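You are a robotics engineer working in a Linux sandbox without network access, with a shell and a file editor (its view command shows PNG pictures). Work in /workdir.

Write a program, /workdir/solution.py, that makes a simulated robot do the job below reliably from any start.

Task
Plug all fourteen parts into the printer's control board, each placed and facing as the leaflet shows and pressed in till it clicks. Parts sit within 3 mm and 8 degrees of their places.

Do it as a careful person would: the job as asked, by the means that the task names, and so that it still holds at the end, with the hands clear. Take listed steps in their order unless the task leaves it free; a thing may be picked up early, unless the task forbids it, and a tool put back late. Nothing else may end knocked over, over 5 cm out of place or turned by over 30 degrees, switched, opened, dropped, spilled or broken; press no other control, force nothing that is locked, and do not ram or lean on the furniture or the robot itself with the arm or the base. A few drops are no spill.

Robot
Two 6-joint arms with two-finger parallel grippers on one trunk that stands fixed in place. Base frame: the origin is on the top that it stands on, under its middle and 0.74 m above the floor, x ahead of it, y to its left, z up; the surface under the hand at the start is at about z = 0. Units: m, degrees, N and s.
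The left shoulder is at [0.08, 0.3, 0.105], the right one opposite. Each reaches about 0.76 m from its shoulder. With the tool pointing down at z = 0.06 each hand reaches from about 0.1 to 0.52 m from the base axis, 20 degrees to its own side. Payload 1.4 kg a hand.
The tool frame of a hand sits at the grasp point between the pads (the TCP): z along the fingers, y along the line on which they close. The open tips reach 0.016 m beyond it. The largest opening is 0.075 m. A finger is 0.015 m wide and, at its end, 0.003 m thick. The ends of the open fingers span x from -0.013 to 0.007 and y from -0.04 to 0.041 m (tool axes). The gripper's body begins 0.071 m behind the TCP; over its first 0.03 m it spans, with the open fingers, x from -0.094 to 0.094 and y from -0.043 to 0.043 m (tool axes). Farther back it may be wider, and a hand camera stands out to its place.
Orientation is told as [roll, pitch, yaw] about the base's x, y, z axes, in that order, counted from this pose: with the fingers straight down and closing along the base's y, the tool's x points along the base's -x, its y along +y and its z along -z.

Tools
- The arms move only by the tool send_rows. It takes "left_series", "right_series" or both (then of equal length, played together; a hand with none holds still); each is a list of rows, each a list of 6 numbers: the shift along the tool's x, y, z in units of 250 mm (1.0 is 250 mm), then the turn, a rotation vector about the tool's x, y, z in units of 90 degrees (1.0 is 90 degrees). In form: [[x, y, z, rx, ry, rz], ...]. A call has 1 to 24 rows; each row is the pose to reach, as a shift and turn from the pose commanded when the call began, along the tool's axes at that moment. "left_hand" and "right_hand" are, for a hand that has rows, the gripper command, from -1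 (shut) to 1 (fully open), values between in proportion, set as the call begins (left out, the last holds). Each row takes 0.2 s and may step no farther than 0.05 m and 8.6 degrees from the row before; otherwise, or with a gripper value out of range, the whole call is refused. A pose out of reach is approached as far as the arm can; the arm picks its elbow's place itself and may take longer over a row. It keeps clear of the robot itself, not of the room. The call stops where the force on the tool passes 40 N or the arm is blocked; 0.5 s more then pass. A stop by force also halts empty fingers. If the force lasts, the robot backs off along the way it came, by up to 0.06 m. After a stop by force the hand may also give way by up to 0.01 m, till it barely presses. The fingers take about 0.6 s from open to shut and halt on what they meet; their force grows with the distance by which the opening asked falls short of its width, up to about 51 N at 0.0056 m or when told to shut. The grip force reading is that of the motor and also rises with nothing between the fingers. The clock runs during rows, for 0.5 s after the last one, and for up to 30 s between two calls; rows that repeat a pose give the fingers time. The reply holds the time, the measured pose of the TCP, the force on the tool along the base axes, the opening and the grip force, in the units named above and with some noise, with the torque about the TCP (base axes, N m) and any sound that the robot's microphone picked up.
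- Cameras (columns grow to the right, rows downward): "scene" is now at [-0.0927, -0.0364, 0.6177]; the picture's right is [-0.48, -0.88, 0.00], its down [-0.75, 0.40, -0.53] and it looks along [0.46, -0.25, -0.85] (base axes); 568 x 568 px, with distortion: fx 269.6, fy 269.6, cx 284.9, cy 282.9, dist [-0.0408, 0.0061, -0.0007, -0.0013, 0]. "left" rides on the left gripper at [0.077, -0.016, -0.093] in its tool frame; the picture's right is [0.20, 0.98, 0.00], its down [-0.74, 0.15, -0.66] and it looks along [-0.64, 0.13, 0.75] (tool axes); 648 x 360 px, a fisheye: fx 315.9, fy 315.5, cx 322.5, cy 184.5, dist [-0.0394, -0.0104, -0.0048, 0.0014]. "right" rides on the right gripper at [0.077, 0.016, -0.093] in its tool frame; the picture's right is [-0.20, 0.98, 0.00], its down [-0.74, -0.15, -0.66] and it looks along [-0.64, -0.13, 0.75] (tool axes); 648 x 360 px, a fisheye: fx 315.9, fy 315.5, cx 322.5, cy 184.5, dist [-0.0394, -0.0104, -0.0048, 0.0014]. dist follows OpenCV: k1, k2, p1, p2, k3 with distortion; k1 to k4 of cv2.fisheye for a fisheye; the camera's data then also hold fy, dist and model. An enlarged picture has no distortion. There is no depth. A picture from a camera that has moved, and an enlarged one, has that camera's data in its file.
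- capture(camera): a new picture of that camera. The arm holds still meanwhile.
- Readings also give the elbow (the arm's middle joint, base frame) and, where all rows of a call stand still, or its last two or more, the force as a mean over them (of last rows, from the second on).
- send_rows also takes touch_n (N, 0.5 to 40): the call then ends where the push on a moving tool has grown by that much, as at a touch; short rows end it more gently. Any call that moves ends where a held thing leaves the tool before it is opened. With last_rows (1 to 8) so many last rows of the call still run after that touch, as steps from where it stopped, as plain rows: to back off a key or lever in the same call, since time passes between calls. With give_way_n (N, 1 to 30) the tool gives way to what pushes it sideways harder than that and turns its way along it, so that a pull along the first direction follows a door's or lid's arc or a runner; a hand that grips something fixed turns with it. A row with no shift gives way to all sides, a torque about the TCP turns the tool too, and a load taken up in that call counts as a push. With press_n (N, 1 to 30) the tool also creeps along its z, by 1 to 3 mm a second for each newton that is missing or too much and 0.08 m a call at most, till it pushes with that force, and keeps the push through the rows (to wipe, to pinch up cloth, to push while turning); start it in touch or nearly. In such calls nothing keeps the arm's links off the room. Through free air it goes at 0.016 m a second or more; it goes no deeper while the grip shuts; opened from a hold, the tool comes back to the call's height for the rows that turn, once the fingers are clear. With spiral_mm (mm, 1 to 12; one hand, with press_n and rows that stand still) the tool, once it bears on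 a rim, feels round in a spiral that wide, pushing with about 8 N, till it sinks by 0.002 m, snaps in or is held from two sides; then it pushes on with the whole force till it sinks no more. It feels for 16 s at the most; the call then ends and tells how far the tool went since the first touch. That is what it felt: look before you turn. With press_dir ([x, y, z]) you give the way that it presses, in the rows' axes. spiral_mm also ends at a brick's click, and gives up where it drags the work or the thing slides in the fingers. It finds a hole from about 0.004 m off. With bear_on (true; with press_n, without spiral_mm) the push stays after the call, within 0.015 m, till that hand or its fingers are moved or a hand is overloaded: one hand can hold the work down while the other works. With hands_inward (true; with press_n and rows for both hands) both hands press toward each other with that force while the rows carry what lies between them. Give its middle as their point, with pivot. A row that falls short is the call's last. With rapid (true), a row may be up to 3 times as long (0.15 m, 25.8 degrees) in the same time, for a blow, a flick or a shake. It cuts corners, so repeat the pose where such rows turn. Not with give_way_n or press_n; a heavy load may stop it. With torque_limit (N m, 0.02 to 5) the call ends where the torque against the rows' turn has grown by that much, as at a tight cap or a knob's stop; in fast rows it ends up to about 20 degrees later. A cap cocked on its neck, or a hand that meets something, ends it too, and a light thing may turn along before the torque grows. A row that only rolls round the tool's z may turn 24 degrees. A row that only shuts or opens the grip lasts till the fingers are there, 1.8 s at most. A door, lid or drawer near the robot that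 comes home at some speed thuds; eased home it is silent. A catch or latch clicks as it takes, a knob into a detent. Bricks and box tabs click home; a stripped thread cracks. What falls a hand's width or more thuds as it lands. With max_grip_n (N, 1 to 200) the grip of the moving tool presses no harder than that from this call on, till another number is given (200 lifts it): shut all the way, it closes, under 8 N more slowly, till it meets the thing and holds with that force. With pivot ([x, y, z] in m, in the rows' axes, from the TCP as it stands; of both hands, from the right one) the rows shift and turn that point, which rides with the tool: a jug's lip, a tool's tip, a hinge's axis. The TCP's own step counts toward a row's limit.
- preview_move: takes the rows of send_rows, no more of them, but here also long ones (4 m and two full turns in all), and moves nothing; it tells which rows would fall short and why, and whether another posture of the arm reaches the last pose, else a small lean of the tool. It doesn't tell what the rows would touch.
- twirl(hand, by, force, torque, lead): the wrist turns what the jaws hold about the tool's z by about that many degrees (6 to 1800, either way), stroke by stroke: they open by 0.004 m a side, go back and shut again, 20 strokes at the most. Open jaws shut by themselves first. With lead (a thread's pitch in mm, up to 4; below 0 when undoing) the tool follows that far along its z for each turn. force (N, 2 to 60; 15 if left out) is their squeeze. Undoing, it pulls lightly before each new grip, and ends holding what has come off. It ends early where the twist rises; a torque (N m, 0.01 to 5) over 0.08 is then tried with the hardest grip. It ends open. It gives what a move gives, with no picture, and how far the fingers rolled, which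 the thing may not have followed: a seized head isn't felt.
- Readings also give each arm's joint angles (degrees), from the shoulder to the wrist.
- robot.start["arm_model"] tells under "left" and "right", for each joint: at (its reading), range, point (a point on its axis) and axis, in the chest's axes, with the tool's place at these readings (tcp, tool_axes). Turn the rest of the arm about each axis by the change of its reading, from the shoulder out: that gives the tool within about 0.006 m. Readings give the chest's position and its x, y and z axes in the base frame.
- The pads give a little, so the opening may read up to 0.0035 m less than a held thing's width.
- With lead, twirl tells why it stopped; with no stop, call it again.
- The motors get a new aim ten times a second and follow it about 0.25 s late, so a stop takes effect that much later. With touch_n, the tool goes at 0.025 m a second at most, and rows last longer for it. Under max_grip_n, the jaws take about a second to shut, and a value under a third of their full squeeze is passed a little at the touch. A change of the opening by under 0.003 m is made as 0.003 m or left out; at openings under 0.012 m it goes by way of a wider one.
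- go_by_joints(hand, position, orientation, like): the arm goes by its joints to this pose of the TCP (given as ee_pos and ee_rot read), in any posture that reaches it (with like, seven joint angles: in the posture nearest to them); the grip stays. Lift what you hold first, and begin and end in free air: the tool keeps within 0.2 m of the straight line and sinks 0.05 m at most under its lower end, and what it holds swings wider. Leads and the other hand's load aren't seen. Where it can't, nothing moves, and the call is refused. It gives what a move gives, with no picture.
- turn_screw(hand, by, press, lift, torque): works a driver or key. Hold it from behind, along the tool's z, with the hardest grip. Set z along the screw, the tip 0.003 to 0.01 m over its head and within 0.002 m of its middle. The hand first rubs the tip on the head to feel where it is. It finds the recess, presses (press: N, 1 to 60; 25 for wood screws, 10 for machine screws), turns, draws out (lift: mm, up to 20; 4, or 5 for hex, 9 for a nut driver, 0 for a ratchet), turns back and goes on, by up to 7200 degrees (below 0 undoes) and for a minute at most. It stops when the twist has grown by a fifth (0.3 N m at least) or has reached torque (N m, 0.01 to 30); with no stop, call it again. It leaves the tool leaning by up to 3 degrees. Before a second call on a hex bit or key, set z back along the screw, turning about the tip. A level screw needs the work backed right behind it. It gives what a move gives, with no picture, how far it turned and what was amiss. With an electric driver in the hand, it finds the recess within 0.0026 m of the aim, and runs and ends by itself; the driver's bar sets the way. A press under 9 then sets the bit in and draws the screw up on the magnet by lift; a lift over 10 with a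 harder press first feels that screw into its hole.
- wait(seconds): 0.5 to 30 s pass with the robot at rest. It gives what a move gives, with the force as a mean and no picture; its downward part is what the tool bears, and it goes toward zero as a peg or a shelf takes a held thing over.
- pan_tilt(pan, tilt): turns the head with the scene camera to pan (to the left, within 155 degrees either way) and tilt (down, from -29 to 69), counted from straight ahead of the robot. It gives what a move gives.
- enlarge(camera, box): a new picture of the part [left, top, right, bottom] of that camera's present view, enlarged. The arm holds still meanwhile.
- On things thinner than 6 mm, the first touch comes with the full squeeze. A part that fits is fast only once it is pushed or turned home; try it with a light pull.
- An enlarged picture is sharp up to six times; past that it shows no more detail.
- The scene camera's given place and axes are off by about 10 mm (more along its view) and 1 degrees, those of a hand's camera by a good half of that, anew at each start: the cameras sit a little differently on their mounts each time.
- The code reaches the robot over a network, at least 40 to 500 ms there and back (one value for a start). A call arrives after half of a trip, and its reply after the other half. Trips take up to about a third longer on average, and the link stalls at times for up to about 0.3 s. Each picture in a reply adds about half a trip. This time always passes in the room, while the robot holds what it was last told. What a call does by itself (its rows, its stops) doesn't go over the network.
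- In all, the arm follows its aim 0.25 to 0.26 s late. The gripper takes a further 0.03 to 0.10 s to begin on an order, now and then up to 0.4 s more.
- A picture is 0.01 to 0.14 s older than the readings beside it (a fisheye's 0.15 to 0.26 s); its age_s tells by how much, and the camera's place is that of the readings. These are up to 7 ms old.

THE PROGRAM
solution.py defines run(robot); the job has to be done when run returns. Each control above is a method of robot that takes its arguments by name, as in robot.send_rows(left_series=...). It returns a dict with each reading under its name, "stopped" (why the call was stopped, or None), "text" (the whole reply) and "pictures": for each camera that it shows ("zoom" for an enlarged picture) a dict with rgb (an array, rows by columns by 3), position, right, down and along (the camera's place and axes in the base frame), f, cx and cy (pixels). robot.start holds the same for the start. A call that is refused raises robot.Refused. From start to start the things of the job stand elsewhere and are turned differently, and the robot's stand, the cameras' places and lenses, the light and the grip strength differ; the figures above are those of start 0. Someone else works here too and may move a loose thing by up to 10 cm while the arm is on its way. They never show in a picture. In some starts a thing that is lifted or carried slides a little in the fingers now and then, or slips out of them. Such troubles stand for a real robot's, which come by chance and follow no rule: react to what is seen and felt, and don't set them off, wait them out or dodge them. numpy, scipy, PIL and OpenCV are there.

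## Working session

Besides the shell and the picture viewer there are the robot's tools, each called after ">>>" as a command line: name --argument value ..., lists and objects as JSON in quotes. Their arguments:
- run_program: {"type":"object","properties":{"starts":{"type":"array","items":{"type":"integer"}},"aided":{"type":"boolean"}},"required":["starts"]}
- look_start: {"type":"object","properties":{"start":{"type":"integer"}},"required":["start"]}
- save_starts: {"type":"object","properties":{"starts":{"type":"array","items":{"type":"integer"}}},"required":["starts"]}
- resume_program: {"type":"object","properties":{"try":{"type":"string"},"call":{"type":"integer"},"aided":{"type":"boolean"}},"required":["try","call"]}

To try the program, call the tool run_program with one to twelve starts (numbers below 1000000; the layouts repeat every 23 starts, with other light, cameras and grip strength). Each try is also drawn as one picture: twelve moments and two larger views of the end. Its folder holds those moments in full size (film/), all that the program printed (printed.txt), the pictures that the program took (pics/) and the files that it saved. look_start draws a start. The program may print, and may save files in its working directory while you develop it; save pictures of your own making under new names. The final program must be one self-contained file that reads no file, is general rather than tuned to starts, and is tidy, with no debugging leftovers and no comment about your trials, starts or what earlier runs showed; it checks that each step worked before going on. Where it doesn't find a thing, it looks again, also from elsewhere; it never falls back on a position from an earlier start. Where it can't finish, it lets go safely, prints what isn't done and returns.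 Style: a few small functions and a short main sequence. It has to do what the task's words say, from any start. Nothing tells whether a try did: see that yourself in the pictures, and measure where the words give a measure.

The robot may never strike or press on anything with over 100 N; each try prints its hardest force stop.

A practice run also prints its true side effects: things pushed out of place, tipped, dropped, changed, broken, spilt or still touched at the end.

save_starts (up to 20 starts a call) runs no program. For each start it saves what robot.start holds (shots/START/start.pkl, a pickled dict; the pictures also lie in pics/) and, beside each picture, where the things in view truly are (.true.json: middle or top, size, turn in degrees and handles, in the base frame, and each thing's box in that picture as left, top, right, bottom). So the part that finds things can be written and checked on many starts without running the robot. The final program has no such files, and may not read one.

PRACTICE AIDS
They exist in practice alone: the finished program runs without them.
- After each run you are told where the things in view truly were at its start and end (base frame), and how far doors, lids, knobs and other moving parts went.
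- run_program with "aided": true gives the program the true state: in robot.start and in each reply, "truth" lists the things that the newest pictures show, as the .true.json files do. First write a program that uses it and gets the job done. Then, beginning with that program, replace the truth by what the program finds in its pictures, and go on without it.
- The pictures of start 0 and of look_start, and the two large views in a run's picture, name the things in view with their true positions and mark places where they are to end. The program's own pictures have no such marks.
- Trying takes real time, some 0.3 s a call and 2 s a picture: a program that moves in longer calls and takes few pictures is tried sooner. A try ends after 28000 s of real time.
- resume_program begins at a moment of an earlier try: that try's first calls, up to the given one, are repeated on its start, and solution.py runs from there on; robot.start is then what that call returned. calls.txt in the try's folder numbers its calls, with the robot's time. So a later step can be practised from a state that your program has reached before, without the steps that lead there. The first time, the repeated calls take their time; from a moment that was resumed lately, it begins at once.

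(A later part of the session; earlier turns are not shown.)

```bash
cd /workdir; cat src/d_arm.py src/e_plan.py
```

```text
# ---------------------------------------------------------------- arms

# Each joint's place on the link before it, its axis, how far it is used, and its dead band.
JOINTS = [((0, 0, 0), 2), ((20, 0, 105), 1), ((0, 0, 264), 1), ((245, 0, 60), 1), ((74, 0, 0), 2), ((0, 0, 0), 0)]
LOW, HIGH = np.radians([(-140, -84, -62, -84.8, -84, -114), (140, 114, 80, 84.8, 84, 114)])
SPARE, INWARD = np.radians([3, 92])
FRICTION = np.radians([0.35, 1.0, -0.9, 0.6, 0.6, 0.55])
STIFFNESS = np.array([80, 80, 80, 10, 10, 10]) * 1000
# Dying shakes, which leave each joint in the middle of its dead band.
SHAKE, SHORT_SHAKE = (np.outer([*np.repeat(np.linspace(1.8, 0.6, n) * (-1) ** np.arange(n), 2), 0, 0], FRICTION)
                      for n in (11, 5))
FLANGE = pose(spin(1, 90), (166.3, 0, -44))
# How large the errors may be of the foot, the joints' zeros, their sag and the camera's mount.
DOUBTS = np.r_[[30, 30, 8], np.repeat([1.5, 2], [3, 6]) * DEGREE, np.array([0.01, 0.5, 0.5, 1, 1, 1]) * DEGREE,
               np.repeat([4, 0.6 * DEGREE], 3)]
LOOKS = np.array([pose(spin(2, yaw) @ spin(1, lean) @ spin(0, roll) @ DOWN)
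                  for yaw, lean, roll in grid(range(0, 360, 15), range(-40, 31, 10), range(-40, 41, 20))])


class Hitch(Exception):
    """A step didn't work, so look again."""


def links(q):
    T, frames = np.eye(4), []
    for (at, axis), a in zip(JOINTS, np.moveaxis(q, -1, 0)):
        M, i, j = np.zeros(np.shape(a) + (4, 4)) + shift(at), (axis + 1) % 3, (axis + 2) % 3
        M[..., i, i], M[..., j, j], M[..., j, i], M[..., i, j] = np.cos(a), np.cos(a), np.sin(a), -np.sin(a)
        T = T @ M
        frames.append(T)
    return frames


def forward(q):
    return links(q)[-1] @ FLANGE


def backward(T):
    """The joint angles for each pose of the tool; where it is too far, the arm is stretched."""
    W = np.moveaxis(T @ inv(FLANGE), (-2, -1), (0, 1))
    q1 = np.arctan2(W[1, 3], W[0, 3])
    out, side = np.cos(q1) * W[0] + np.sin(q1) * W[1], np.cos(q1) * W[1] - np.sin(q1) * W[0]
    pitch = np.arctan2(-W[2, 0], out[0])
    x, z = out[3] - 20 - 74 * np.cos(pitch), W[2, 3] - 105 + 74 * np.sin(pitch)
    span, upper, fore = np.hypot(x, z), 264, np.hypot(245, 60)
    elbow = np.arccos(np.clip((span ** 2 - upper ** 2 - fore ** 2) / (2 * upper * fore), -1, 1))
    q2 = np.arctan2(x, z) - np.arctan2(fore * np.sin(elbow), upper + fore * np.cos(elbow))
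    q3 = elbow - np.arctan2(245, 60)
    return np.stack([q1, q2, q3, pitch - q2 - q3, np.arcsin(side[0]), np.arctan2(-side[2], side[1])], -1)


def slack(q, errors):
    """How far each joint truly is from its reading: its zero, and its sag under the hand's weight."""
    frames = links(q)
    weight = (frames[-1] @ FLANGE @ [-40, 0, -100, 1])[..., :3]
    levers = [np.cross(T[..., :3, axis], weight - T[..., :3, 3])[..., 2] for T, (_, axis) in zip(frames, JOINTS)]
    return errors[6:12] - errors[12:18] * np.stack(levers, -1) / 100


def raised(q, degrees):
    """The posture with the forearm lifted, the hand's slope kept as far as the wrist allows."""
    lift = degrees * DEGREE
    elbow = np.clip(q[2] + 50 * DEGREE, 0, lift)
    return q + [0, (elbow - lift) / 2, -elbow, np.clip(HIGH[3] - q[3], 0, (lift + elbow) / 2), 0, 0]


def lifted(tools, height):
    """The poses moved up, along the pads."""
    moved, y = tools.copy(), tools[..., :3, 1]
    moved[..., :3, 3] += height * unit(UP - y * y[..., 2:])
    return moved


def steps(postures):
    """The postures of the rows that lead through the given ones."""
    if np.isnan(postures).any():
        raise Hitch("out of reach")
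    rows = []
    for a, b in zip(postures, postures[1:]):
        fine = np.linspace(a, b, 21)
        T = forward(fine)
        size = max(max(norm(A[:3, 3] - B[:3, 3]) / 40, angle(A, B) / 7.5) for A, B in zip(T, T[1:]))
        rows += list(np.linspace(a, b, int(size * 20) + 2)[1:])
    return np.array(rows)


def clicks_in(reply):
    """How many more latches were heard to take than to let go."""
    heard = "".join(line for line in reply["text"].splitlines() if line.startswith("heard"))
    return heard.count("snap") + heard.count("click") - heard.count("pop")


class Arm:
    """One arm, with a model of how its readings differ from where it truly is."""

    def __init__(self, robot, side, origin):
        self.robot, self.side = robot, side
        self.base = shift((60, 300 if side == "left" else -300, 0))
        self.foot, self.errors = shift(-origin) @ self.base, np.zeros(len(DOUBTS))
        self.sightings, self.touches = [], []
        self.note(robot.start)
        self.aim, self.load, self.clicks = self.q, np.zeros((1, 3)), 0
        self.gains = white_balance(robot.start["pictures"][side]["rgb"])
        self.wide = Picture(robot.start["pictures"][side], 1)
        self.mount = inv(self.base @ forward(self.q)) @ self.wide.told

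    def note(self, reply):
        roll, pitch, yaw = reply[self.side + "_ee_rot"]
        T = pose(spin(2, yaw) @ spin(1, pitch) @ spin(0, roll) @ DOWN, np.array(reply[self.side + "_ee_pos"]) * 1000)
        self.q, self.opening = backward(inv(self.base) @ T), reply[self.side + "_opening"] * 1000
        return reply

    def tool(self, q=None, errors=None):
        """Where the tool truly is at these readings."""
        q, errors = self.q if q is None else q, self.errors if errors is None else errors
        return self.foot @ nudge(errors[:6]) @ forward(q + slack(q, errors))

    def lens(self, errors=None):
        """The camera's pose on the tool."""
        return nudge((self.errors if errors is None else errors)[18:]) @ self.mount

    def solve(self, T, spare=3 * SPARE):
        """The readings that put the tool at each pose, NaN where they are too far out of the joints' ranges."""
        q = backward(inv(self.foot @ nudge(self.errors[:6])) @ T)
        q = q - slack(q - slack(q, self.errors), self.errors)
        ok = ((q > LOW - spare) & (q < HIGH + spare)).all(-1) & (q[..., 0] * -np.sign(self.base[1, 3]) < INWARD + spare)
        return np.where(ok[..., None], q, np.nan)

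    def leaning(self, T, point, forces):
        """How far beyond its place each joint has to aim for a point on the tool at T to push with each force."""
        q = self.solve(T)
        frames = [self.foot @ nudge(self.errors[:6]) @ link for link in links(q + slack(q, self.errors))]
        levers = [np.cross(F[:3, axis], place(T, point) - F[:3, 3]) for F, (_, axis) in zip(frames, JOINTS)]
        return forces @ np.transpose(levers) / STIFFNESS

    def picture(self, things, *ball):
        """A picture of the hand's camera, enlarged to a ball if its centre and radius are given."""
        if not ball:
            data = self.robot.capture(camera=self.side)["pictures"][self.side]
        else:
            self.wide.camera = self.tool() @ self.lens()
            data = self.robot.enlarge(camera=self.side, box=self.wide.box(*ball))["pictures"]["zoom"]
        picture = Picture(data, self.gains)
        self.q = backward(inv(self.base) @ picture.told @ inv(self.mount))
        picture.camera = self.tool() @ self.lens()
        picture.things = [(fingers(round(self.opening)), self.tool()), *things]
        return picture

    def sight(self, camera, information):
        """Learn from a picture in which the bench showed where the camera was."""
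        spread = np.linalg.inv(information / 10 + np.eye(6) / 1e4) + np.diag(np.repeat([0.3, 0.1 * DEGREE], 3) ** 2)
        self.sightings.append((self.q, inv(camera), np.linalg.inv(np.linalg.cholesky(spread))))
        self.refit()

    def refit(self):
        """Fit the model to where the camera was seen to be, and to the heights at which the fingertips touched."""
        postures, seen, weights = map(np.array, zip(*self.sightings))

        def misfit(x):
            errors = x * DOUBTS
            misses = [offset(T, BENCH.centre) for T in self.tool(postures, errors) @ self.lens(errors) @ seen]
            gaps = [(place(self.tool(q, errors), TIP)[2] - height) / 0.3 for q, height in self.touches]
            return np.r_[np.einsum("ijk,ik->ij", weights, misses).ravel(), gaps, x]

        self.errors = least_squares(misfit, self.errors / DOUBTS, loss="soft_l1", f_scale=2, max_nfev=20).x * DOUBTS

    def series(self, postures):
        moves = inv(forward(self.aim)) @ forward(postures)
        return {self.side + "_series": [(offset(T) / np.repeat([250, np.pi / 2], 3)).tolist() for T in moves]}

    def is_free(self, *postures):
        """Whether the arm can go through the postures and keep clear of the robot itself."""
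        way = np.vstack([np.linspace(raised(self.aim, 15), raised(postures[0], 15), 8), *postures])
        return "fall short" not in self.robot.preview_move(**self.series(np.clip(way, LOW, HIGH)))["text"]

    def is_cramped(self, T):
        """Whether a part lies too near the arm's foot to be gripped or looked at."""
        return norm(T[:3, 3] - self.foot[:3, 3]) < 120

    def send(self, postures, opening=None):
        """Lead the arm through the postures."""
        rows, options = steps([self.aim, *np.clip(postures, LOW - SPARE, HIGH + SPARE)]), {}
        if opening is not None:
            options[self.side + "_hand"] = float(np.clip(opening / 37.5 - 1, -1, 1))
        for k in range(0, len(rows), 24):
            try:
                reply = self.note(self.robot.send_rows(**self.series(rows[k:k + 24]), **options))
            except self.robot.Refused as refusal:
                raise Hitch(refusal) from refusal
            self.aim, self.clicks = rows[k:k + 24][-1], self.clicks + clicks_in(reply)
            if reply["stopped"]:
                self.aim = self.q
                raise Hitch(reply["stopped"])

    def fingers_to(self, opening):
        self.send([self.aim], opening)

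    def miss(self, T):
        return place(self.tool(), PAD) - place(T, PAD)

    def glide(self, T, pace=5):
        """Go straight to a pose, each joint aiming ahead by its dead band."""
        start = self.tool(self.aim)
        move = offset(inv(start) @ T)
        shares = np.linspace(0, 1, int(max(norm(move[:3]) / pace, norm(move[3:]) / DEGREE / 3)) + 2)[1:]
        path = self.solve(np.array([start @ nudge(move * share) for share in [*shares, 1, 1, 1]]))
        self.send([*path + np.clip(6 * (path[-1] - self.aim), -abs(FRICTION), abs(FRICTION)), path[-1]])

    def reach(self, T):
        """Go down to a pose in two stages; the second makes up for what friction left missing in the first."""
        self.glide(lifted(T, 12))
        self.aim = self.q
        self.glide(T)

    def settle(self, T, within):
        """Come to rest at a nearby pose in free air."""
        for trust in (1, 0.6, 0.5, 0.5):
            self.send(self.solve(T) + SHAKE)
            self.aim = self.aim + trust * (self.q - self.aim)
            if norm(self.miss(T) * [1, 1, 0.4]) < within:
                break

    def dip(self, T):
        """Settle over a pose and sink through it by the shoulder alone, so that friction can't lead the hand aside."""
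        q, shoulder = self.solve(T), np.eye(6)[1]
        per_mm = shoulder / (norm(place(forward(q), PAD)[:2]) - JOINTS[1][0][0])
        self.glide(self.tool(q - 5.5 * per_mm))
        self.settle(self.tool(q - 5.5 * per_mm), 0.6)
        self.send(self.aim + shoulder * FRICTION + np.outer((0, 2, 4, 6, 8, 8), per_mm))

    def travel(self, room, goal, opening=None, shake=SHORT_SHAKE):
        """Go to a posture, lifted on the way as far as is needed to keep the hand and its load clear."""
        def cost(way):
            tools = self.tool(way)
            clear = np.minimum(room.clearance(tools, 75, 15), room.above(tools, self.load, 15))
            return len(way) + np.clip(20 - clear, 0, 50).sum()

        ways = [steps([self.aim, *[raised(self.aim, lift)] * 2, *[raised(goal, lift)] * 2, goal])
                for lift in (3, 6, 10, 15, 22, 30)]
        self.send([*min([steps([self.aim, goal]), *ways], key=cost), goal, *goal + shake], opening)
        self.aim = self.q
        if abs(self.q - goal).max() > 6 * DEGREE:
            raise Hitch("the arm fell short")

    def views(self, room, target, away):
        """The postures from which the camera sees a point that far beyond the hand, and the ways to the camera."""
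        tools = shift(target) @ LOOKS @ shift((0, 0, -away))
        q, eyes = self.solve(tools, 0), (tools @ self.lens())[:, :3, 3]
        ok = np.nonzero(np.isfinite(q[:, 0]))[0]
        ok = ok[(room.clearance(tools[ok], 75, 8) > 10) & ~room.hides(eyes[ok], target)]
        return q[ok], unit(eyes[ok] - target)


# ---------------------------------------------------------------- planning

# How high the hand waits over its goal, and how far its fingers are open when they shove a part.
HOVER, RAKE = 35, 8
# The orientations in which a part can rest, with their costs: in a holder, upright, lying, on its head.
FACES = [*[(0, np.eye(3))] * 2, *[(200, spin(axis, a)) for axis in (0, 1) for a in (-90, 90)], (1000, spin(0, 180))]
HOLDER, UPRIGHT = 0, 1
Move = namedtuple("Move", "tool hold width opening goal goes_in plugs")


@cache
def grasps(kind):
    """All ways to hold a part: the tool's pose in the part's frame, the width, a cost and the number of its slope."""
    found, offsets = [], grid(range(-9, 4, 3), np.arange(5, 16 + kind.radius))
    for axis, y in enumerate(np.eye(3)):
        ticks = [np.arange(-size / 2 + 0.4, size / 2, 1.2) for size in kind.size]
        cells = grid(*ticks[:axis], [0], *ticks[axis + 1:])
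        off = abs(cells[:, None] + kind.centre - kind.body.mean(1)) * (1 - y)
        within = (off <= np.maximum(kind.body[:, 1] - kind.body[:, 0], 1.3) / 2).all(2)
        ends = [np.where(within, s * kind.body[:, k, axis], -99).max(1) for k, s in enumerate((-1, 1))]
        for side, slope in product((0, 1), range(0, 360, 5)):
            z, closing = spin(axis, slope) @ ([1, 0, 0] if axis == 2 else -UP), y * (-1) ** side
            R = np.stack([np.cross(closing, z), closing, z], 1)
            x, deep = np.moveaxis(cells @ R[:, ::2] + offsets[:, None], -1, 0)
            inset = np.minimum(np.minimum(15.7 - deep, 5.3 - x), 0.75 * (x + 5.6) + 0.66 * (15.7 - deep))
            outer, near = np.array([[np.where(inset > -gap, end, -99).max(1) for end in ends] for gap in (1.8, 3.5)])
            pads = [(inset > 0) & (deep > 0) & (end > most[:, None] - 0.8) for end, most in zip(ends, outer)]
            area = 1.44 * np.minimum(pads[0].sum(1), pads[1].sum(1))
            for k in np.nonzero((area > 17) & (np.where(pads[0], inset, 0).max(1) > 1.8) & (outer[0] > -99))[0]:
                at = kind.centre * (1 - y) + y * (outer[1][k] - outer[0][k]) / 2 - R[:, ::2] @ offsets[k]
                middles = [cells[pad[k]].mean(0) for pad in pads]
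                cost = (600 / min(area[k], 90) + 2 * (near - outer)[:, k].sum()
                        + norm(sum(middles) * [2, 2, 0.5]) / 2 + 2 * norm(middles[0] - middles[1]))
                found.append((pose(R, at), outer[0][k] + outer[1][k], cost, (2 * axis + side) * 72 + slope // 5))
    return [np.array(column) for column in zip(*found)]


def cheapest(costs, groups, count):
    """The numbers of the cheapest few of each group, the cheapest first."""
    order = np.argsort(costs)
    return order[np.tril(groups[order] == groups[order, None]).sum(1) <= count]


def reaches(arm, tools):
    return np.isfinite(arm.solve(tools, 0) + arm.solve(lifted(tools, HOVER), 0))[..., 0]


def strain(arm, tools):
    """A cost for a bent wrist, infinite out of reach."""
    return np.where(reaches(arm, tools), abs(arm.solve(tools)) @ [0, 0, 0, 3, 3, 3], np.inf)


def repeats(tools, tried):
    """How often each pose of the tool, or one much like it, has been tried."""
    return sum((angle(tools, T) < 25) & (norm(tools[..., :3, 3] - T[:3, 3], axis=-1) < 25) for T in tried)


def resting(kind, face):
    """The part's pose as it rests on a face, with its middle over the origin."""
    T = pose(FACES[face][1]) @ shift(-kind.centre)
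    return shift(-UP * place(T, kind.points)[:, 2].min()) @ T


class Planner:
    """Finds moves for a part at the pose T, among the things in the room. It shuns the grasps already tried."""

    def __init__(self, arm, room, kind, T, seat, tried):
        self.arm, self.room, self.kind, self.T, self.seat, self.tried = arm, room, kind, T, seat, tried
        self.holds, self.widths, costs, self.slopes = grasps(kind)
        edgewise = (kind is CARD) & (self.widths > 10)
        self.costs, self.places = costs + 1000 * edgewise, {}

    def picks(self, tools):
        """Which of the grasps can be made with the tool at these poses: numbers, costs, tools and openings."""
        skew = np.arccos(np.clip(((self.T @ self.holds) * tools)[:, :3, 1].sum(1), -1, 1)) / DEGREE
        k = np.nonzero(tools[:, 2, 2] < -0.7)[0]
        k = k[reaches(self.arm, tools[k])]
        shut = self.room.clearance(tools[k], self.widths[k], 1)
        k, shut = k[shut > 0.3], shut[shut > 0.3]
        extra, openings = np.full(len(k), np.inf), np.zeros(len(k))
        for gap, margin, cost in ((7, 5, 0), (4.5, 2, 8), (2.5, 1, 20)):
            opening = np.maximum(self.widths[k] + 2 * gap + skew[k] * self.kind.radius / 50, 13)
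            j = np.nonzero(np.isinf(extra))[0]
            j = j[self.room.clearance(tools[k[j]], opening[j], margin) > 0.3]
            extra[j], openings[j] = cost + skew[k[j]] / 2, opening[j]
        over_rim = self.room.clearance(tools[k], openings, 1) > shut + 1.5
        extra += 15 * over_rim * np.maximum(4 - shut, 0) + 60 * (1 + tools[k, 2, 2])
        extra += 110 * repeats(tools[k], self.tried)
        ok = np.isfinite(extra)
        return k[ok], (self.costs[k] + extra)[ok], tools[k[ok]], openings[ok]

    def best_goal(self, k, goals, costs, margin, play=0):
        """The cheapest of the goals to which grasp k can take the part, but for some play in height; or None."""
        tools = shift(play * UP) @ goals @ self.holds[k]
        costs = costs + strain(self.arm, tools)
        j = np.argsort(costs)[:min(np.isfinite(costs).sum(), 200)]
        for opening in (self.widths[k] + 2 * margin + 5, self.widths[k]):
            j = j[self.room.clearance(tools[j], opening, margin) > 0.5]
        return next((goals[i] for i in j[:12] if self.arm.is_free(self.arm.solve(tools[i]))), None)

    def plug_in(self, k, costs):
        """The cheapest way to plug the part in with one of the grasps k: cost, which, goal, whether it goes in."""
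        j = np.nonzero(self.holds[k, 2, 2] < -0.98)[0]
        holds, widths, ways = self.holds[k[j]], self.widths[k[j]], [(np.inf, None, None, False)]
        for seat in self.seat @ self.kind.turns if len(j) else ():
            tools = seat @ holds
            clear = np.minimum(*[self.room.clearance(tools, widths + gaps, 1) for gaps in (0, 7)])
            total = (costs[j] + 3000 * (1 + holds[:, 2, 2]) + strain(self.arm, tools) + angle(seat, self.T) / 30
                     + np.where(clear < 0, np.inf, 15 * np.maximum(4.5 - clear, 0)))
            ways.append((total.min(), j[total.argmin()], seat, True))
        return min(ways, key=lambda way: way[0])

    def tilts(self, k, costs, face):
        """The ways to set the part on a face, as (cost, which grasp, face, tilt); a little tilt rights itself."""
        (price, R), kind, holds = FACES[face], self.kind, self.holds[k]
        held, sizes = face == HOLDER, abs(R) @ kind.size
        topples = 90 if held else np.degrees(np.arctan2(sizes[:2].min(), sizes[2]))
        price, most = price + 25 * max(22 - topples, 0), min(5 * int(topples / 9), 45 if face > UPRIGHT else 10)
        for axis, tilt in product(R[:2], range(-most, most + 1, 5)):
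            lean = nudge(np.r_[0, 0, 0, axis * tilt * DEGREE], UP * kind.depth / 2)
            lean = shift(R[2] * ((kind.points @ R[2]).min() - (place(lean, kind.points) @ R[2]).min())) @ lean
            rows = (resting(kind, face) @ lean @ holds)[:, 2]
            ok = (abs(holds[:, :3, 1] @ axis) > 0.9) & (rows[:, 2] < -0.7) & (rows @ TIPS > 5 * held).all(1)
            for j in np.nonzero(ok)[0][cheapest(costs[ok], self.slopes[k[ok]], 3)]:
                yield costs[j] + price + tilt ** 2 / 8 + 60 * (1 + rows[j, 2]), j, face, lean

    def set_down(self, k, costs, faces):
        """Likewise, the cheapest way to set the part on one of the faces."""
        faces = [face for face in faces if face != HOLDER or self.kind in HOLDERS]
        options = [option for face in faces for option in self.tilts(k, costs, face)]
        for cost, j, face, lean in sorted(options, key=lambda option: option[0]):
            held = face == HOLDER
            if face not in self.places:
                self.places[face] = self.holders() if held else self.free_places(face)
            poses, prices = self.places[face]
            goal = self.best_goal(k[j], poses @ lean, prices, *((1, 2.5) if held else (5, 0)))
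            if goal is not None:
                return cost, j, goal, held
        return np.inf, None, None, False

    def onward(self, face):
        """The best grasps of the part as it rests on a face, with the cost of what they lead to."""
        rows = (resting(self.kind, face) @ self.holds)[:, 2]
        k = np.nonzero((abs(rows[:, 1]) < 0.05) & (rows[:, 2] < -0.76) & (rows @ TIPS > 0.5).all(1))[0]
        costs = self.costs + 300 * (1 + self.holds[:, 2, 2])
        for best in k[cheapest(costs[k], self.slopes[k], 1)[:4]]:
            alike = k[self.slopes[k] == self.slopes[best]]
            cost, j, goal, _ = (self.plug_in(alike, costs[alike]) if face == UPRIGHT else
                                self.set_down(alike, costs[alike], (HOLDER, UPRIGHT)))
            yield (best, costs[best] + 300) if goal is None else (alike[j], cost)

    def holders(self):
        """The part's poses in the empty holders, with costs."""
        poses = np.array([pose(spin(2, yaw), slot) for slot in HOLDERS[self.kind] for yaw in (-90, 90)])
        poses = poses[self.room.under(poses[:, :3, 3], 14) < 20]
        return poses, norm(poses[:, :3, 3] - self.arm.foot[:3, 3], axis=1) / 20

    def free_places(self, face):
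        """The part's poses on a face in free, level places from which it can be taken on, with costs."""
        room = self.room
        spots, costs = room.free_spots(self.arm.foot)
        costs += norm(spots - self.T[:3, 3], axis=1) / 40
        costs += 15 * sum(norm(spots - T[:3, 3], axis=1) < 50 for T in self.tried)
        turned = np.array([pose(spin(2, yaw)) for yaw in range(0, 360, 15)]) @ resting(self.kind, face)
        poses = np.vstack([shift(spot) @ turned for spot in spots])
        onward = [np.where(room.clearance(poses @ self.holds[k], self.widths[k] + 14, 6) > 0, cost, np.inf)
                  + strain(self.arm, poses @ self.holds[k]) for k, cost in self.onward(face)]
        costs = np.repeat(costs, len(turned)) + np.min(onward, 0)
        return poses[np.isfinite(costs)], costs[np.isfinite(costs)]

    def attempts(self):
        """The tool's poses for all grasps: square to the part, then ever more askew, so that the fingers turn it."""
        tools, pivot = self.T @ self.holds, place(self.T, UP * self.kind.depth / 2)
        righted = nudge(np.r_[0, 0, 0, np.cross(self.T[:3, 2], UP)], pivot) @ tools
        yield [righted] * int(self.T[2, 2] > 0.96) or [tools]
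        for rolls, yaws in (((-10, 0, 10), (-20, 0, 20)), ((-22, 22), (-35, -15, 0, 15, 35))):
            yield [tools @ nudge(np.radians([0, 0, 0, roll, 0, yaw]), PAD) for roll, yaw in product(rolls, yaws)]

    def next_move(self):
        """Into the socket, else upright, else to a handier place; None if the fingers can't get at the part."""
        for attempt in self.attempts():
            k, costs, tools, openings = map(np.concatenate, zip(*map(self.picks, attempt)))
            best = plug = self.plug_in(k, costs)
            if plug[0] > 300:
                best = min(plug, self.set_down(k, costs + 150, range(len(FACES))), key=lambda way: way[0])
            _, j, goal, goes_in = best
            if goal is not None:
                return Move(tools[j], self.holds[k[j]], self.widths[k[j]], openings[j], goal, goes_in, best is plug)
        return None


def shoves(arm, room, kind, T):
    """The ways to push a part to a handier place, the best first: the tool's pose behind it, and the shift."""
    points, centre, ways = place(T, kind.points), place(T, kind.centre), []
    spots, costs = room.free_spots(arm.foot)
    rakes = LOOKS @ shift(-TIP)
    rakes[:, 2, 3] += abs(rakes[:, 2, :2]) @ (5.6, 2.8 + RAKE / 2) + np.ptp(points[:, 2]) / 6
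    for yaw, length in product(range(0, 360, 15), (50, 90, 140)):
        ahead = spin(2, yaw)[:, 0]
        path = np.array([shift(far * ahead) for far in np.linspace(0, length, 12)])
        gaps = room.above(path, points, 0)
        if gaps.min() > gaps[0] - 1:
            behind = (points - centre) @ np.transpose([ahead, UP])
            tools = shift(centre + (behind.min(0) - (11, 0)) @ [ahead, UP]) @ rakes[abs(rakes[:, :3, 0] @ ahead) > 0.7]
            tools = tools[reaches(arm, tools) & reaches(arm, path[-1] @ tools)]
            cost = min(costs + norm(spots - place(path[-1], centre), axis=1) / 4)
            ways += [(cost + 30 * (1 + tool[2, 2]), tool, path[-1])
                     for tool in tools[room.clearance(path[:, None] @ tools, RAKE, 1).min(0) > 0]]
    return [way[1:] for way in sorted(ways, key=lambda way: way[0])]
```

```bash
cd /workdir; cat src/f_look.py src/g_job.py src/h_main.py
```

```text
# ---------------------------------------------------------------- looking

# How far the case may be from where it is thought to be: it can slide and turn, but stays on the mat.
SLIDING = (4, 4, 1, 0.3, 0.3, 2)


class Job:
    """The working arm and the idle one, and what is known of the case and the parts."""

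    def __init__(self, robot):
        self.robot, self.loose, self.seated = robot, list(STOCK), []
        self.gains = white_balance(robot.start["pictures"]["scene"]["rgb"])
        self.case, self.world = np.eye(4), shift((-300, 0, 0))
        self.world = inv(slide(self.head_picture(), BENCH, np.eye(4), (100, 45, 15, 5))) @ self.world
        self.origin = inv(self.world)[:3, 3] * (1 - UP)
        self.arm, self.idle = sorted((Arm(robot, side, self.origin) for side in ("left", "right")),
                                     key=lambda arm: norm(arm.foot[:3, 3]))
        self.random = np.random.default_rng(0)

    def fixed(self):
        """The mat, the case and the parts that are plugged in."""
        return [(GROUND, np.eye(4)), (CASE, self.case), *[(kind, self.case @ seat) for kind, seat in self.seated]]

    def room(self, *more):
        return Room(self.origin, [*self.fixed(), *self.loose, *more])

    def unknown_room(self):
        """A room in which parts may lie anywhere."""
        return self.room((Shape([block("grey", 10, 0, 0, 55, 400, 800)]), np.eye(4)))

    def head_picture(self, box=None):
        reply = self.robot.enlarge(camera="scene", box=box) if box else self.robot.capture(camera="scene")
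        picture = Picture(reply["pictures"]["zoom" if box else "scene"], self.gains)
        picture.camera, picture.things = self.world @ picture.told, self.fixed()
        return picture


def calibrate(job):
    """Look at the bench from very different postures to learn the arm's errors."""
    arm, room = job.arm, job.unknown_room()
    options = np.vstack([arm.views(room, target, 65)[0] for target in grid((-20, 40), (-60, 0, 60), [56])])
    options = options[((arm.tool(options) @ arm.lens())[:, 2, 2] < -0.7) & (options[:, 1] > -45 * DEGREE)]
    chosen = [options[norm(options - [options[:, 0].mean(), 0, 0, 1.4, 0, 0], axis=1).argmin()]]
    while len(chosen) < 11:
        chosen.append(options[norm((options[:, None] - chosen) * [1, 1, 1, 1, 2, 0.6], axis=2).min(1).argmax()])
    while chosen:
        nearest = abs(np.array(chosen) - arm.q).max(1).argmin() if arm.sightings else 0
        with suppress(Hitch):
            arm.travel(room, chosen.pop(nearest), 75)
            picture = arm.picture([])
            T = slide(picture, BENCH, np.eye(4), (12, 4) if len(arm.sightings) < 4 else ())
            T, information, match = fit([picture], BENCH, T, (12, 8, 5, 3, 2, 1, 1), (15, 4))
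            if match > 0.3:
                arm.sight(inv(T) @ picture.camera, information)
    if len(arm.sightings) < 4:
        raise Hitch("the hand's camera doesn't find the board")
    arm.foot, arm.errors[:3] = arm.foot @ shift(arm.errors[:3]), 0
    job.origin = (arm.base - arm.foot)[:3, 3] * (1 - UP)


def touch_down(job):
    """Touch a free spot, to learn how far the fingertips are from the camera."""
    arm, room = job.arm, job.room()
    spots, costs = room.free_spots(arm.foot)
    for spot in spots[np.argsort(costs + norm(spots, axis=1) / 40)[:30:10]]:
        tools = np.array([pose(spin(2, yaw) @ DOWN, spot + TIP) for yaw in range(0, 360, 30)])
        tool = tools[np.argmin(strain(arm, tools) - 10 * room.clearance(tools, 20, 8))]
        with suppress(Hitch):
            arm.travel(room, arm.solve(lifted(tool, HOVER)), 20, SHAKE)
            arm.reach(lifted(tool, -6))
            touch, miss = (arm.q, spot[2] - 0.2), arm.miss(tool)[2]
            arm.glide(lifted(tool, HOVER), 8)
            if abs(miss) < 4.5:
                arm.touches.append(touch)
                return arm.refit()


def park(job):
    """Take the arms out of the head's view and each other's way."""
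    for arm, swing in ((job.idle, 20), (job.arm, 115)):
        goal = np.radians([np.sign(arm.base[1, 3]) * swing, 0, 8, 80, 0, 0])
        if abs(arm.q - goal).max() > 5 * DEGREE:
            arm.travel(job.room() if arm.touches else job.unknown_room(), goal, 75, SHAKE[-2:])


def gather(job, pictures, regions, kinds):
    """The parts that the pictures show, each let down along its line of sight till it rests on something."""
    wanted = Counter(kind for kind, _ in STEPS if kind in kinds) - Counter(kind for kind, _ in job.seated)
    seen = [(*result, kind, picture) for picture, points in zip(pictures, regions)
            for kind in wanted for result in spot(picture, kind, points)]
    bare, parts = Room(job.origin, job.fixed()), []
    for _, _, T, kind, picture in sorted(seen, key=lambda result: -result[0]):
        odds, area = rate([picture], kind, T)
        if wanted[kind] and odds > max(700 if kind is FAN else 80, area / 2):
            wanted[kind] -= 1
            for other in pictures:
                other.things = [*other.things, (kind, T)]
            poses = np.array([shift(unit(T[:3, 3] - picture.camera[:3, 3]) * far) @ T for far in range(-40, 30)])
            parts.append((kind, poses[np.argmax([*(bare.above(poses, kind.points, -1)[:-1] < 0), True])]))
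    return parts


def apart(*parts):
    return norm(np.subtract(*[place(T, kind.centre) for kind, T in parts]))


def region(centre, half):
    xs, ys = (np.arange(c - h, c + h, 2) for c, h in zip(centre, half))
    return grid(xs[xs < 214], ys, [15]).reshape(-1, len(ys), 3)


def find_case(job, wide, tiles):
    """Correct the head's pictures by the mat, then find the case in them."""
    T = slide(wide, GROUND, np.eye(4), (5,))
    job.world = inv(fit(tiles, GROUND, T, (14, 9, 6, 4, 2.5, 1.5), (15, 1.5))[0]) @ job.world
    for picture in (wide, *tiles):
        picture.camera = job.world @ picture.told
    fits = [fit(tiles, CASE, T, (6, 4, 2.5, 1.5), SLIDING)
            for T in (job.case, slide(wide, CASE, job.case, (35, 15, 10, 10, 4)))]
    job.case = level(max(fits, key=lambda result: result[2])[0])
    for picture in tiles:
        picture.things = job.fixed()


def survey(job):
    """Find the case and the loose parts from the head. A known part stays where it agrees, or may be hidden."""
    park(job)
    wide, centres = job.head_picture(), grid([0], (-270, 0, 270), [0])
    tiles = [job.head_picture(wide.box(centre, 270)) for centre in centres]
    find_case(job, wide, tiles)
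    seen = gather(job, tiles, [region(centre, (230, 155)) for centre in centres], KINDS - {FAN})
    new = [part for part in seen if all(old[0] is not part[0] or apart(old, part) > 20 for old in job.loose)]
    job.loose.sort(key=lambda old: min([apart(old, part) for part in seen if part[0] is old[0]], default=0))
    known, job.loose = new + job.loose, []
    for part in known:
        if sum(kind is part[0] for kind, _ in job.loose + job.seated) < sum(kind is part[0] for kind, _ in STEPS):
            job.loose.append(part)


def sweep(job, kind, near):
    """Search with the hand's camera, which also sees behind things, and yield the poses of what it finds."""
    arm, room = job.arm, job.unknown_room()
    for target in sorted(grid((-130, 0, 130), range(-350, 351, 140), [56]), key=lambda target: norm(target - near)):
        q, ways = arm.views(room, target, 65)
        with suppress(Hitch):
            if len(q):
                arm.travel(room, q[np.argmin(abs(q - arm.q).max(1) - 4 * ways[:, 2])], 75)
                picture = arm.picture([(STAND, shift(-job.origin)), *job.fixed()])
                yield from (T for _, T in gather(job, [picture], [region(target, (130, 130))], {kind}))


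def close_picture(job, kind, T, earlier):
    """A close picture of the part, from a side from which the earlier ones don't show it."""
    arm, centre = job.arm, place(T, kind.centre)
    q, ways = arm.views(job.room(), centre, 60)
    had = np.reshape([unit(picture.camera[:3, 3] - centre) for picture in earlier], (-1, 3))
    shown = np.maximum(abs(ways @ T[:3, 1:3]), abs(had @ T[:3, 1:3]).max(0, initial=0))
    costs = (5 * abs(ways[:, 2] - 0.8) + 15 * np.maximum(ways @ had.T - 0.75, 0).sum(1)
             + 5 * np.maximum(0.55 - shown, 0).sum(1) * (len(kind.turns) == 1) * len(had)
             + 2 * np.maximum(-0.6 - q[:, 1], 0) + abs(q - arm.q) @ [1, 1, 1, 0.7, 0.7, 0.5])
    for posture in filter(arm.is_free, q[np.argsort(costs + job.random.uniform(0, 0.4, len(q)))]):
        arm.travel(job.room((kind, T)), posture, 75)
        return arm.picture(job.fixed(), centre, kind.radius + 16)
    raise Hitch("no view of the part")


def locate(pictures, kind, guess):
    """The part's pose in two close pictures."""
    first, second = (guesses(picture, kind, place(guess, kind.centre), 12, 4) for picture in pictures)
    centre = crossing(pictures, [place(poses[0], kind.centre) for poses in (first, second)])
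    poses = [shift(centre - place(T, kind.centre)) @ T for T in (guess, *first, *second)]
    odds, area, T = best_poses(pictures, kind, poses)[0]
    if odds < 60 or odds / area + 3 * fit(pictures, kind, T, (0.4,))[2] < 1.25:
        raise Hitch("the part isn't there")
    return min(T @ kind.turns, key=lambda T: angle(T, guess))


def rested(room, kind, T, eye):
    """The pose squared up on what the part rests on, if it lies flat; it is moved along the line of sight."""
    centre = place(T, kind.centre)
    flat = nudge(np.r_[0, 0, 0, np.cross(T[:3, :3] @ np.rint(T[2, :3]), UP)], centre) @ T
    gap, ray = room.above(flat, kind.points, -1), centre - eye
    return shift(-gap * ray / ray[2]) @ flat if abs(T[2, :3]).max() > 0.993 and abs(gap) < 3 else T


def look(job, kind, guess):
    """The part's pose, from close by. More pictures are taken while it is in doubt which way round it is."""
    pictures = [close_picture(job, kind, guess, [])]
    pictures.append(close_picture(job, kind, guess, pictures))
    T, eye = locate(pictures, kind, guess), np.mean([picture.camera[:3, 3] for picture in pictures], 0)
    odds = sum(rate_flips(picture, kind, T) for picture in pictures)
    while np.diff(np.sort(odds))[-1] < 70 and len(pictures) < 4:
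        pictures.append(close_picture(job, kind, T, pictures))
        odds += rate_flips(pictures[-1], kind, T)
    return rested(Room(job.origin, job.fixed()), kind, T @ kind.flips[odds.argmax()], eye)


def candidates(job, kind, last):
    """Yield where a part of this kind may be: where one is known, where the head sees one, where the hand does."""
    def known():
        job.loose.sort(key=lambda part: (part[0] is not kind, apart(part, (kind, last))))
        while job.loose and job.loose[0][0] is kind:
            yield job.loose.pop(0)[1]

    for last in known():
        if not job.arm.is_cramped(last):
            yield last
        job.loose.append((kind, last))
        break
    survey(job)
    yield from known()
    yield from sweep(job, kind, last[:3, 3])


def find(job, kind, last):
    """The pose of the loose part of this kind nearest to the last one, taken off the list; None if there is none."""
    for guess in candidates(job, kind, last):
        with suppress(Hitch):
            return guess if job.arm.is_cramped(guess) else look(job, kind, guess)
    return None


def shows(job, kind, T):
    """Whether a close picture, or a second from elsewhere, shows the part at this pose and facing its way."""
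    pictures = []
    for _ in range(2):
        with suppress(Hitch):
            pictures.append(close_picture(job, kind, T, pictures))
            flips = rate_flips(pictures[-1], kind, T)
            if flips[0] > max(flips.max() - 150, 0):
                return True
    return False


# ---------------------------------------------------------------- handling

# The sideways forces with which a part feels for its socket, and the downward ones that press it home, in N.
SWAYS, PRESSES = (2.5, 3.5, 4.5), (8, 13, 18, 23, 28, 32)


def let_go(job, width):
    """Open as wide as there is room for, and draw the hand up."""
    arm, room = job.arm, job.room()
    arm.load = np.zeros((1, 3))
    wide = room.clearance(arm.tool(), width + 14, 2) > min(room.clearance(arm.tool(), width + 6, 2), 1) - 0.5
    arm.fingers_to(max(width + (14 if wide else 6), 13))
    arm.glide(lifted(arm.tool(), HOVER), 8)


def take(job, kind, move):
    """Grip the part, lift it and return the hold as it came out. For a low grip the tips go down till they touch."""
    arm, room = job.arm, job.room()
    low = room.clearance(move.tool, move.opening, 0) < 2
    arm.travel(job.room((kind, move.tool @ inv(move.hold))), arm.solve(lifted(move.tool, HOVER)), move.opening, SHAKE)
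    arm.reach(lifted(move.tool, -1.5 * low))
    if norm(arm.miss(move.tool)) < 6:
        arm.fingers_to(0)
    if not -4 < arm.opening - move.width < 2.5:
        let_go(job, move.opening - 6)
        raise Hitch("the fingers didn't get the part")
    hold = move.hold @ nudge(offset(inv(move.tool) @ arm.tool(), PAD) * [1, 0, 1, 0, 1, 0], PAD)
    arm.load = place(inv(hold), kind.points[::8])
    arm.glide(lifted(move.tool, HOVER), 8)
    return hold


def put(job, tool, width):
    """Set the held part down."""
    job.arm.travel(job.room(), job.arm.solve(lifted(tool, HOVER)), None, SHAKE)
    job.arm.reach(lifted(tool, -2))
    if norm(job.arm.miss(tool)) > 10:
        raise Hitch("the part doesn't come down")
    let_go(job, width)


def in_hand(picture, tool, kind, hold):
    """The pose of the held part. One that has slid or turned far between the pads has to be gripped anew."""
    closing = abs(hold[:3, 1])
    slides = [tool @ nudge(np.array([4 * k, 0, 3 * k, 0, tilt * DEGREE, 0]), PAD) @ inv(hold)
              for k, tilt in product((0, -1, 1, -2, 2), (0, -12, 12))]
    fits = [fit([picture], kind, T, (3, 2, 1, 0.6, 0.4), np.r_[1.5 - 0.7 * closing, 2 + 2 * closing]) for T in slides]
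    odds, areas = np.transpose([rate([picture], kind, T) for T, _, _ in fits])
    scores = odds / (areas[0] + 1) + [2 * match for _, _, match in fits]
    T = fits[scores.argmax() * (scores.max() > scores[0] + 0.5)][0]
    if norm(offset(inv(tool) @ T @ hold, PAD)[:3]) > 5.5 or angle(T @ hold, tool) > 12:
        raise Hitch("the part has slid in the fingers")
    flips = rate_flips(picture, kind, T)
    if flips.max() > max(flips[0], 0) + 150:
        raise Hitch("the part is held the wrong way round")
    return T


def aim(job, kind, move, seat):
    """From one picture of the held part over its seat on the case or the mat, the pose of the tool that seats it."""
    arm = job.arm
    shape, was, doubt = (CASE, job.case, SLIDING) if move.plugs else (GROUND, np.eye(4), (1, 0.3))
    picture = arm.picture(job.fixed() + job.loose, place(was @ seat, UP * 25), 55)
    T = in_hand(picture, arm.tool(), kind, move.hold)
    picture.things.append((kind, T))
    fits = [fit([picture], shape, was, (*wide, 3, 2, 1, 0.6), doubt) for wide in ((), (7, 5))]
    seen, _, match = max(fits, key=lambda result: result[2])
    if move.plugs:
        if match < 0.25:
            raise Hitch("the board isn't where it was")
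        job.case = level(seen)
    return seen @ seat @ inv(T) @ arm.tool()


def wiggle(arm, tool, point, sway):
    """Push a point on the tool down lightly, twisting to and fro about it while a sideways push circles round."""
    turns = np.radians(np.arange(45, 721, 45))
    size = sway * np.minimum(np.minimum(turns, turns[-1] - turns) / 2, 1)
    twists = [nudge(np.r_[np.zeros(5), a], place(tool, point)) @ tool for a in size * np.sin(1.5 * turns) / 100]
    forces = np.stack([size * np.cos(turns), size * np.sin(turns), np.full(len(turns), -4.5)], 1)
    arm.send(arm.solve(np.array(twists)) + arm.leaning(tool, point, forces))


def press(arm, tool, point):
    """Push straight down, ever more firmly, till a latch clicks or the tool slips off."""
    clicks, q = arm.clicks, arm.solve(tool)
    with suppress(Hitch):
        for force in PRESSES:
            *aside, height = arm.miss(tool)
            if arm.clicks > clicks or norm(aside) > 6 or height < -7:
                break
            arm.send(q + arm.leaning(tool, point, np.outer(np.subtract(force, (3, 1, 0, 0)), -UP)))
    arm.send(np.linspace(arm.aim, q, 4)[[1, 2, 3, 3]])


def work_in(arm, kind, move, tool):
    """Work the part into its holder, or into its socket and press it home. Says whether it is in."""
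    clicks, point = arm.clicks, inv(move.hold)[:3, 3]
    arm.dip(shift((kind.depth - 1) * UP) @ tool)
    with suppress(Hitch):
        arm.glide(tool, 3)
        for sway in SWAYS:
            if arm.miss(tool)[2] > kind.depth - 3.5:
                wiggle(arm, tool, point, sway)
    if move.plugs and norm(arm.miss(tool)[:2]) < 3 and arm.clicks <= clicks:
        press(arm, tool, point)
    else:
        arm.send([arm.solve(tool)] * 2)
    *aside, height = arm.miss(tool)
    return arm.clicks > clicks or norm(aside) < 3 and height < (2.5 if move.plugs else kind.depth - 3)


def insert(job, kind, move):
    """Put the held part into its socket or holder and let go. The retries go by the line of sight, the least sure."""
    arm, seat = job.arm, inv(job.case) @ move.goal if move.plugs else move.goal
    arm.travel(job.room(), arm.solve(lifted(move.goal @ move.hold, HOVER)))
    sight = unit(((arm.tool() @ arm.lens())[:3, 3] - move.goal[:3, 3]) * (1 - UP))
    for aside in (0, 1.3, -1.3):
        tool = shift(aside * sight) @ aim(job, kind, move, seat)
        if work_in(arm, kind, move, tool):
            return let_go(job, move.width)
        arm.glide(lifted(tool, HOVER))
        arm.send(arm.aim + SHORT_SHAKE)
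        arm.aim = arm.q
    raise Hitch("the part doesn't go in")


def push_home(job, kind, seat):
    """Press a part that stands in its socket home with the shut fingertips."""
    arm, T = job.arm, job.case @ seat
    tools = np.array([T @ pose(spin(2, yaw) @ DOWN, UP * kind.size[2] + TIP) for yaw in range(0, 360, 90)])
    tool = tools[strain(arm, tools).argmin()]
    arm.travel(job.room((kind, T)), arm.solve(lifted(tool, HOVER)), 0, SHAKE)
    arm.reach(tool)
    press(arm, tool, TIP)
    arm.glide(lifted(tool, HOVER), 8)


def shove(job, kind, T, tool, way):
    """Push a part along the table with the fingertips."""
    arm = job.arm
    arm.travel(job.room((kind, T)), arm.solve(lifted(tool, HOVER)), RAKE, SHAKE)
    arm.reach(tool)
    arm.glide(way @ tool, 4)
    arm.glide(lifted(shift(-6 * unit(way[:3, 3])) @ way @ tool, HOVER), 8)


def carry_out(job, kind, move):
    """Make a move. After a hitch, a part that is still held goes back to where it came from."""
    arm = job.arm
    try:
        move = move._replace(hold=take(job, kind, move))
        if move.goes_in:
            insert(job, kind, move)
        else:
            put(job, move.goal @ move.hold, move.width)
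    except Hitch:
        with suppress(Hitch):
            if arm.load.any() and arm.opening > 1.5:
                put(job, move.tool, move.width)
        if arm.load.any() or arm.opening < 10:
            let_go(job, move.width)
        raise


# ---------------------------------------------------------------- the job

def in_socket(kind, T, seat, mm=4, degrees=15):
    """Whether the part stands in this seat's socket, facing the right way."""
    *aside, height = place(T, kind.centre) - place(seat, kind.centre)
    return norm(aside) < mm and height < 1.5 * mm and angle(T @ kind.turns, seat).min() < degrees


def advance(job, kind, T, seat, tried):
    """Make the part's next move, or shove it where grips are wanting or keep failing. Returns its new pose."""
    arm, room = job.arm, job.room()
    move = None if arm.is_cramped(T) else Planner(arm, room, kind, T, seat, tried).next_move()
    if move is None or repeats(move.tool, tried) > 1 or not arm.is_free(arm.solve(move.tool)):
        for tool, way in shoves(arm, room, kind, T)[:300]:
            if arm.is_free(*arm.solve(np.array([lifted(tool, HOVER), tool, way @ tool]))):
                shove(job, kind, T, tool, way)
                return way @ T
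    if move is None:
        raise Hitch("the fingers can't get at the part")
    tried.append(move.tool)
    carry_out(job, kind, move)
    return move.goal


def work_on(job, kind, seat):
    """Move a part of this kind till it clicks in, or sits true in its socket and won't. Says whether it is in."""
    clicks, last, tried, pushed, shaken = job.arm.clicks, job.case @ seat, [], False, False
    for _ in range(16):
        try:
            if shaken:
                survey(job)
            last, shaken = find(job, kind, last), False
            if last is None:
                return False
            if pushed and in_socket(kind, last, job.case @ seat, 1.8, 4):
                return True
            pushed = not pushed and in_socket(kind, last, job.case @ seat)
            if pushed:
                push_home(job, kind, seat)
            else:
                last = advance(job, kind, last, job.case @ seat, tried)
        except Hitch:
            shaken = True
        if job.arm.clicks > clicks:
            return True
        job.loose.append((kind, last))
    return False


def install(job, kind, seat):
    """Plug in a part and look at it. Says whether its socket is filled."""
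    if not work_on(job, kind, seat):
        return False
    if not shows(job, kind, job.case @ seat):
        print(f"A {kind.name} doesn't seem to sit as the leaflet shows.")
    job.seated.append((kind, seat))
    return True


def run(robot):
    job, left = Job(robot), STEPS
    try:
        calibrate(job)
        survey(job)
        touch_down(job)
        for _ in range(2):
            left = [(kind, seat) for kind, seat in left if not install(job, kind, seat)]
        for kind, seat in job.seated:
            if job.arm.clicks < len(job.seated):
                with suppress(Hitch):
                    push_home(job, kind, seat)
        park(job)
    except Hitch as hitch:
        print("Stopped:", hitch)
    print(f"{job.arm.clicks} of {len(STEPS)} parts clicked home.")
    if left:
        print("Not plugged in:", ", ".join(kind.name for kind, _ in left))
```

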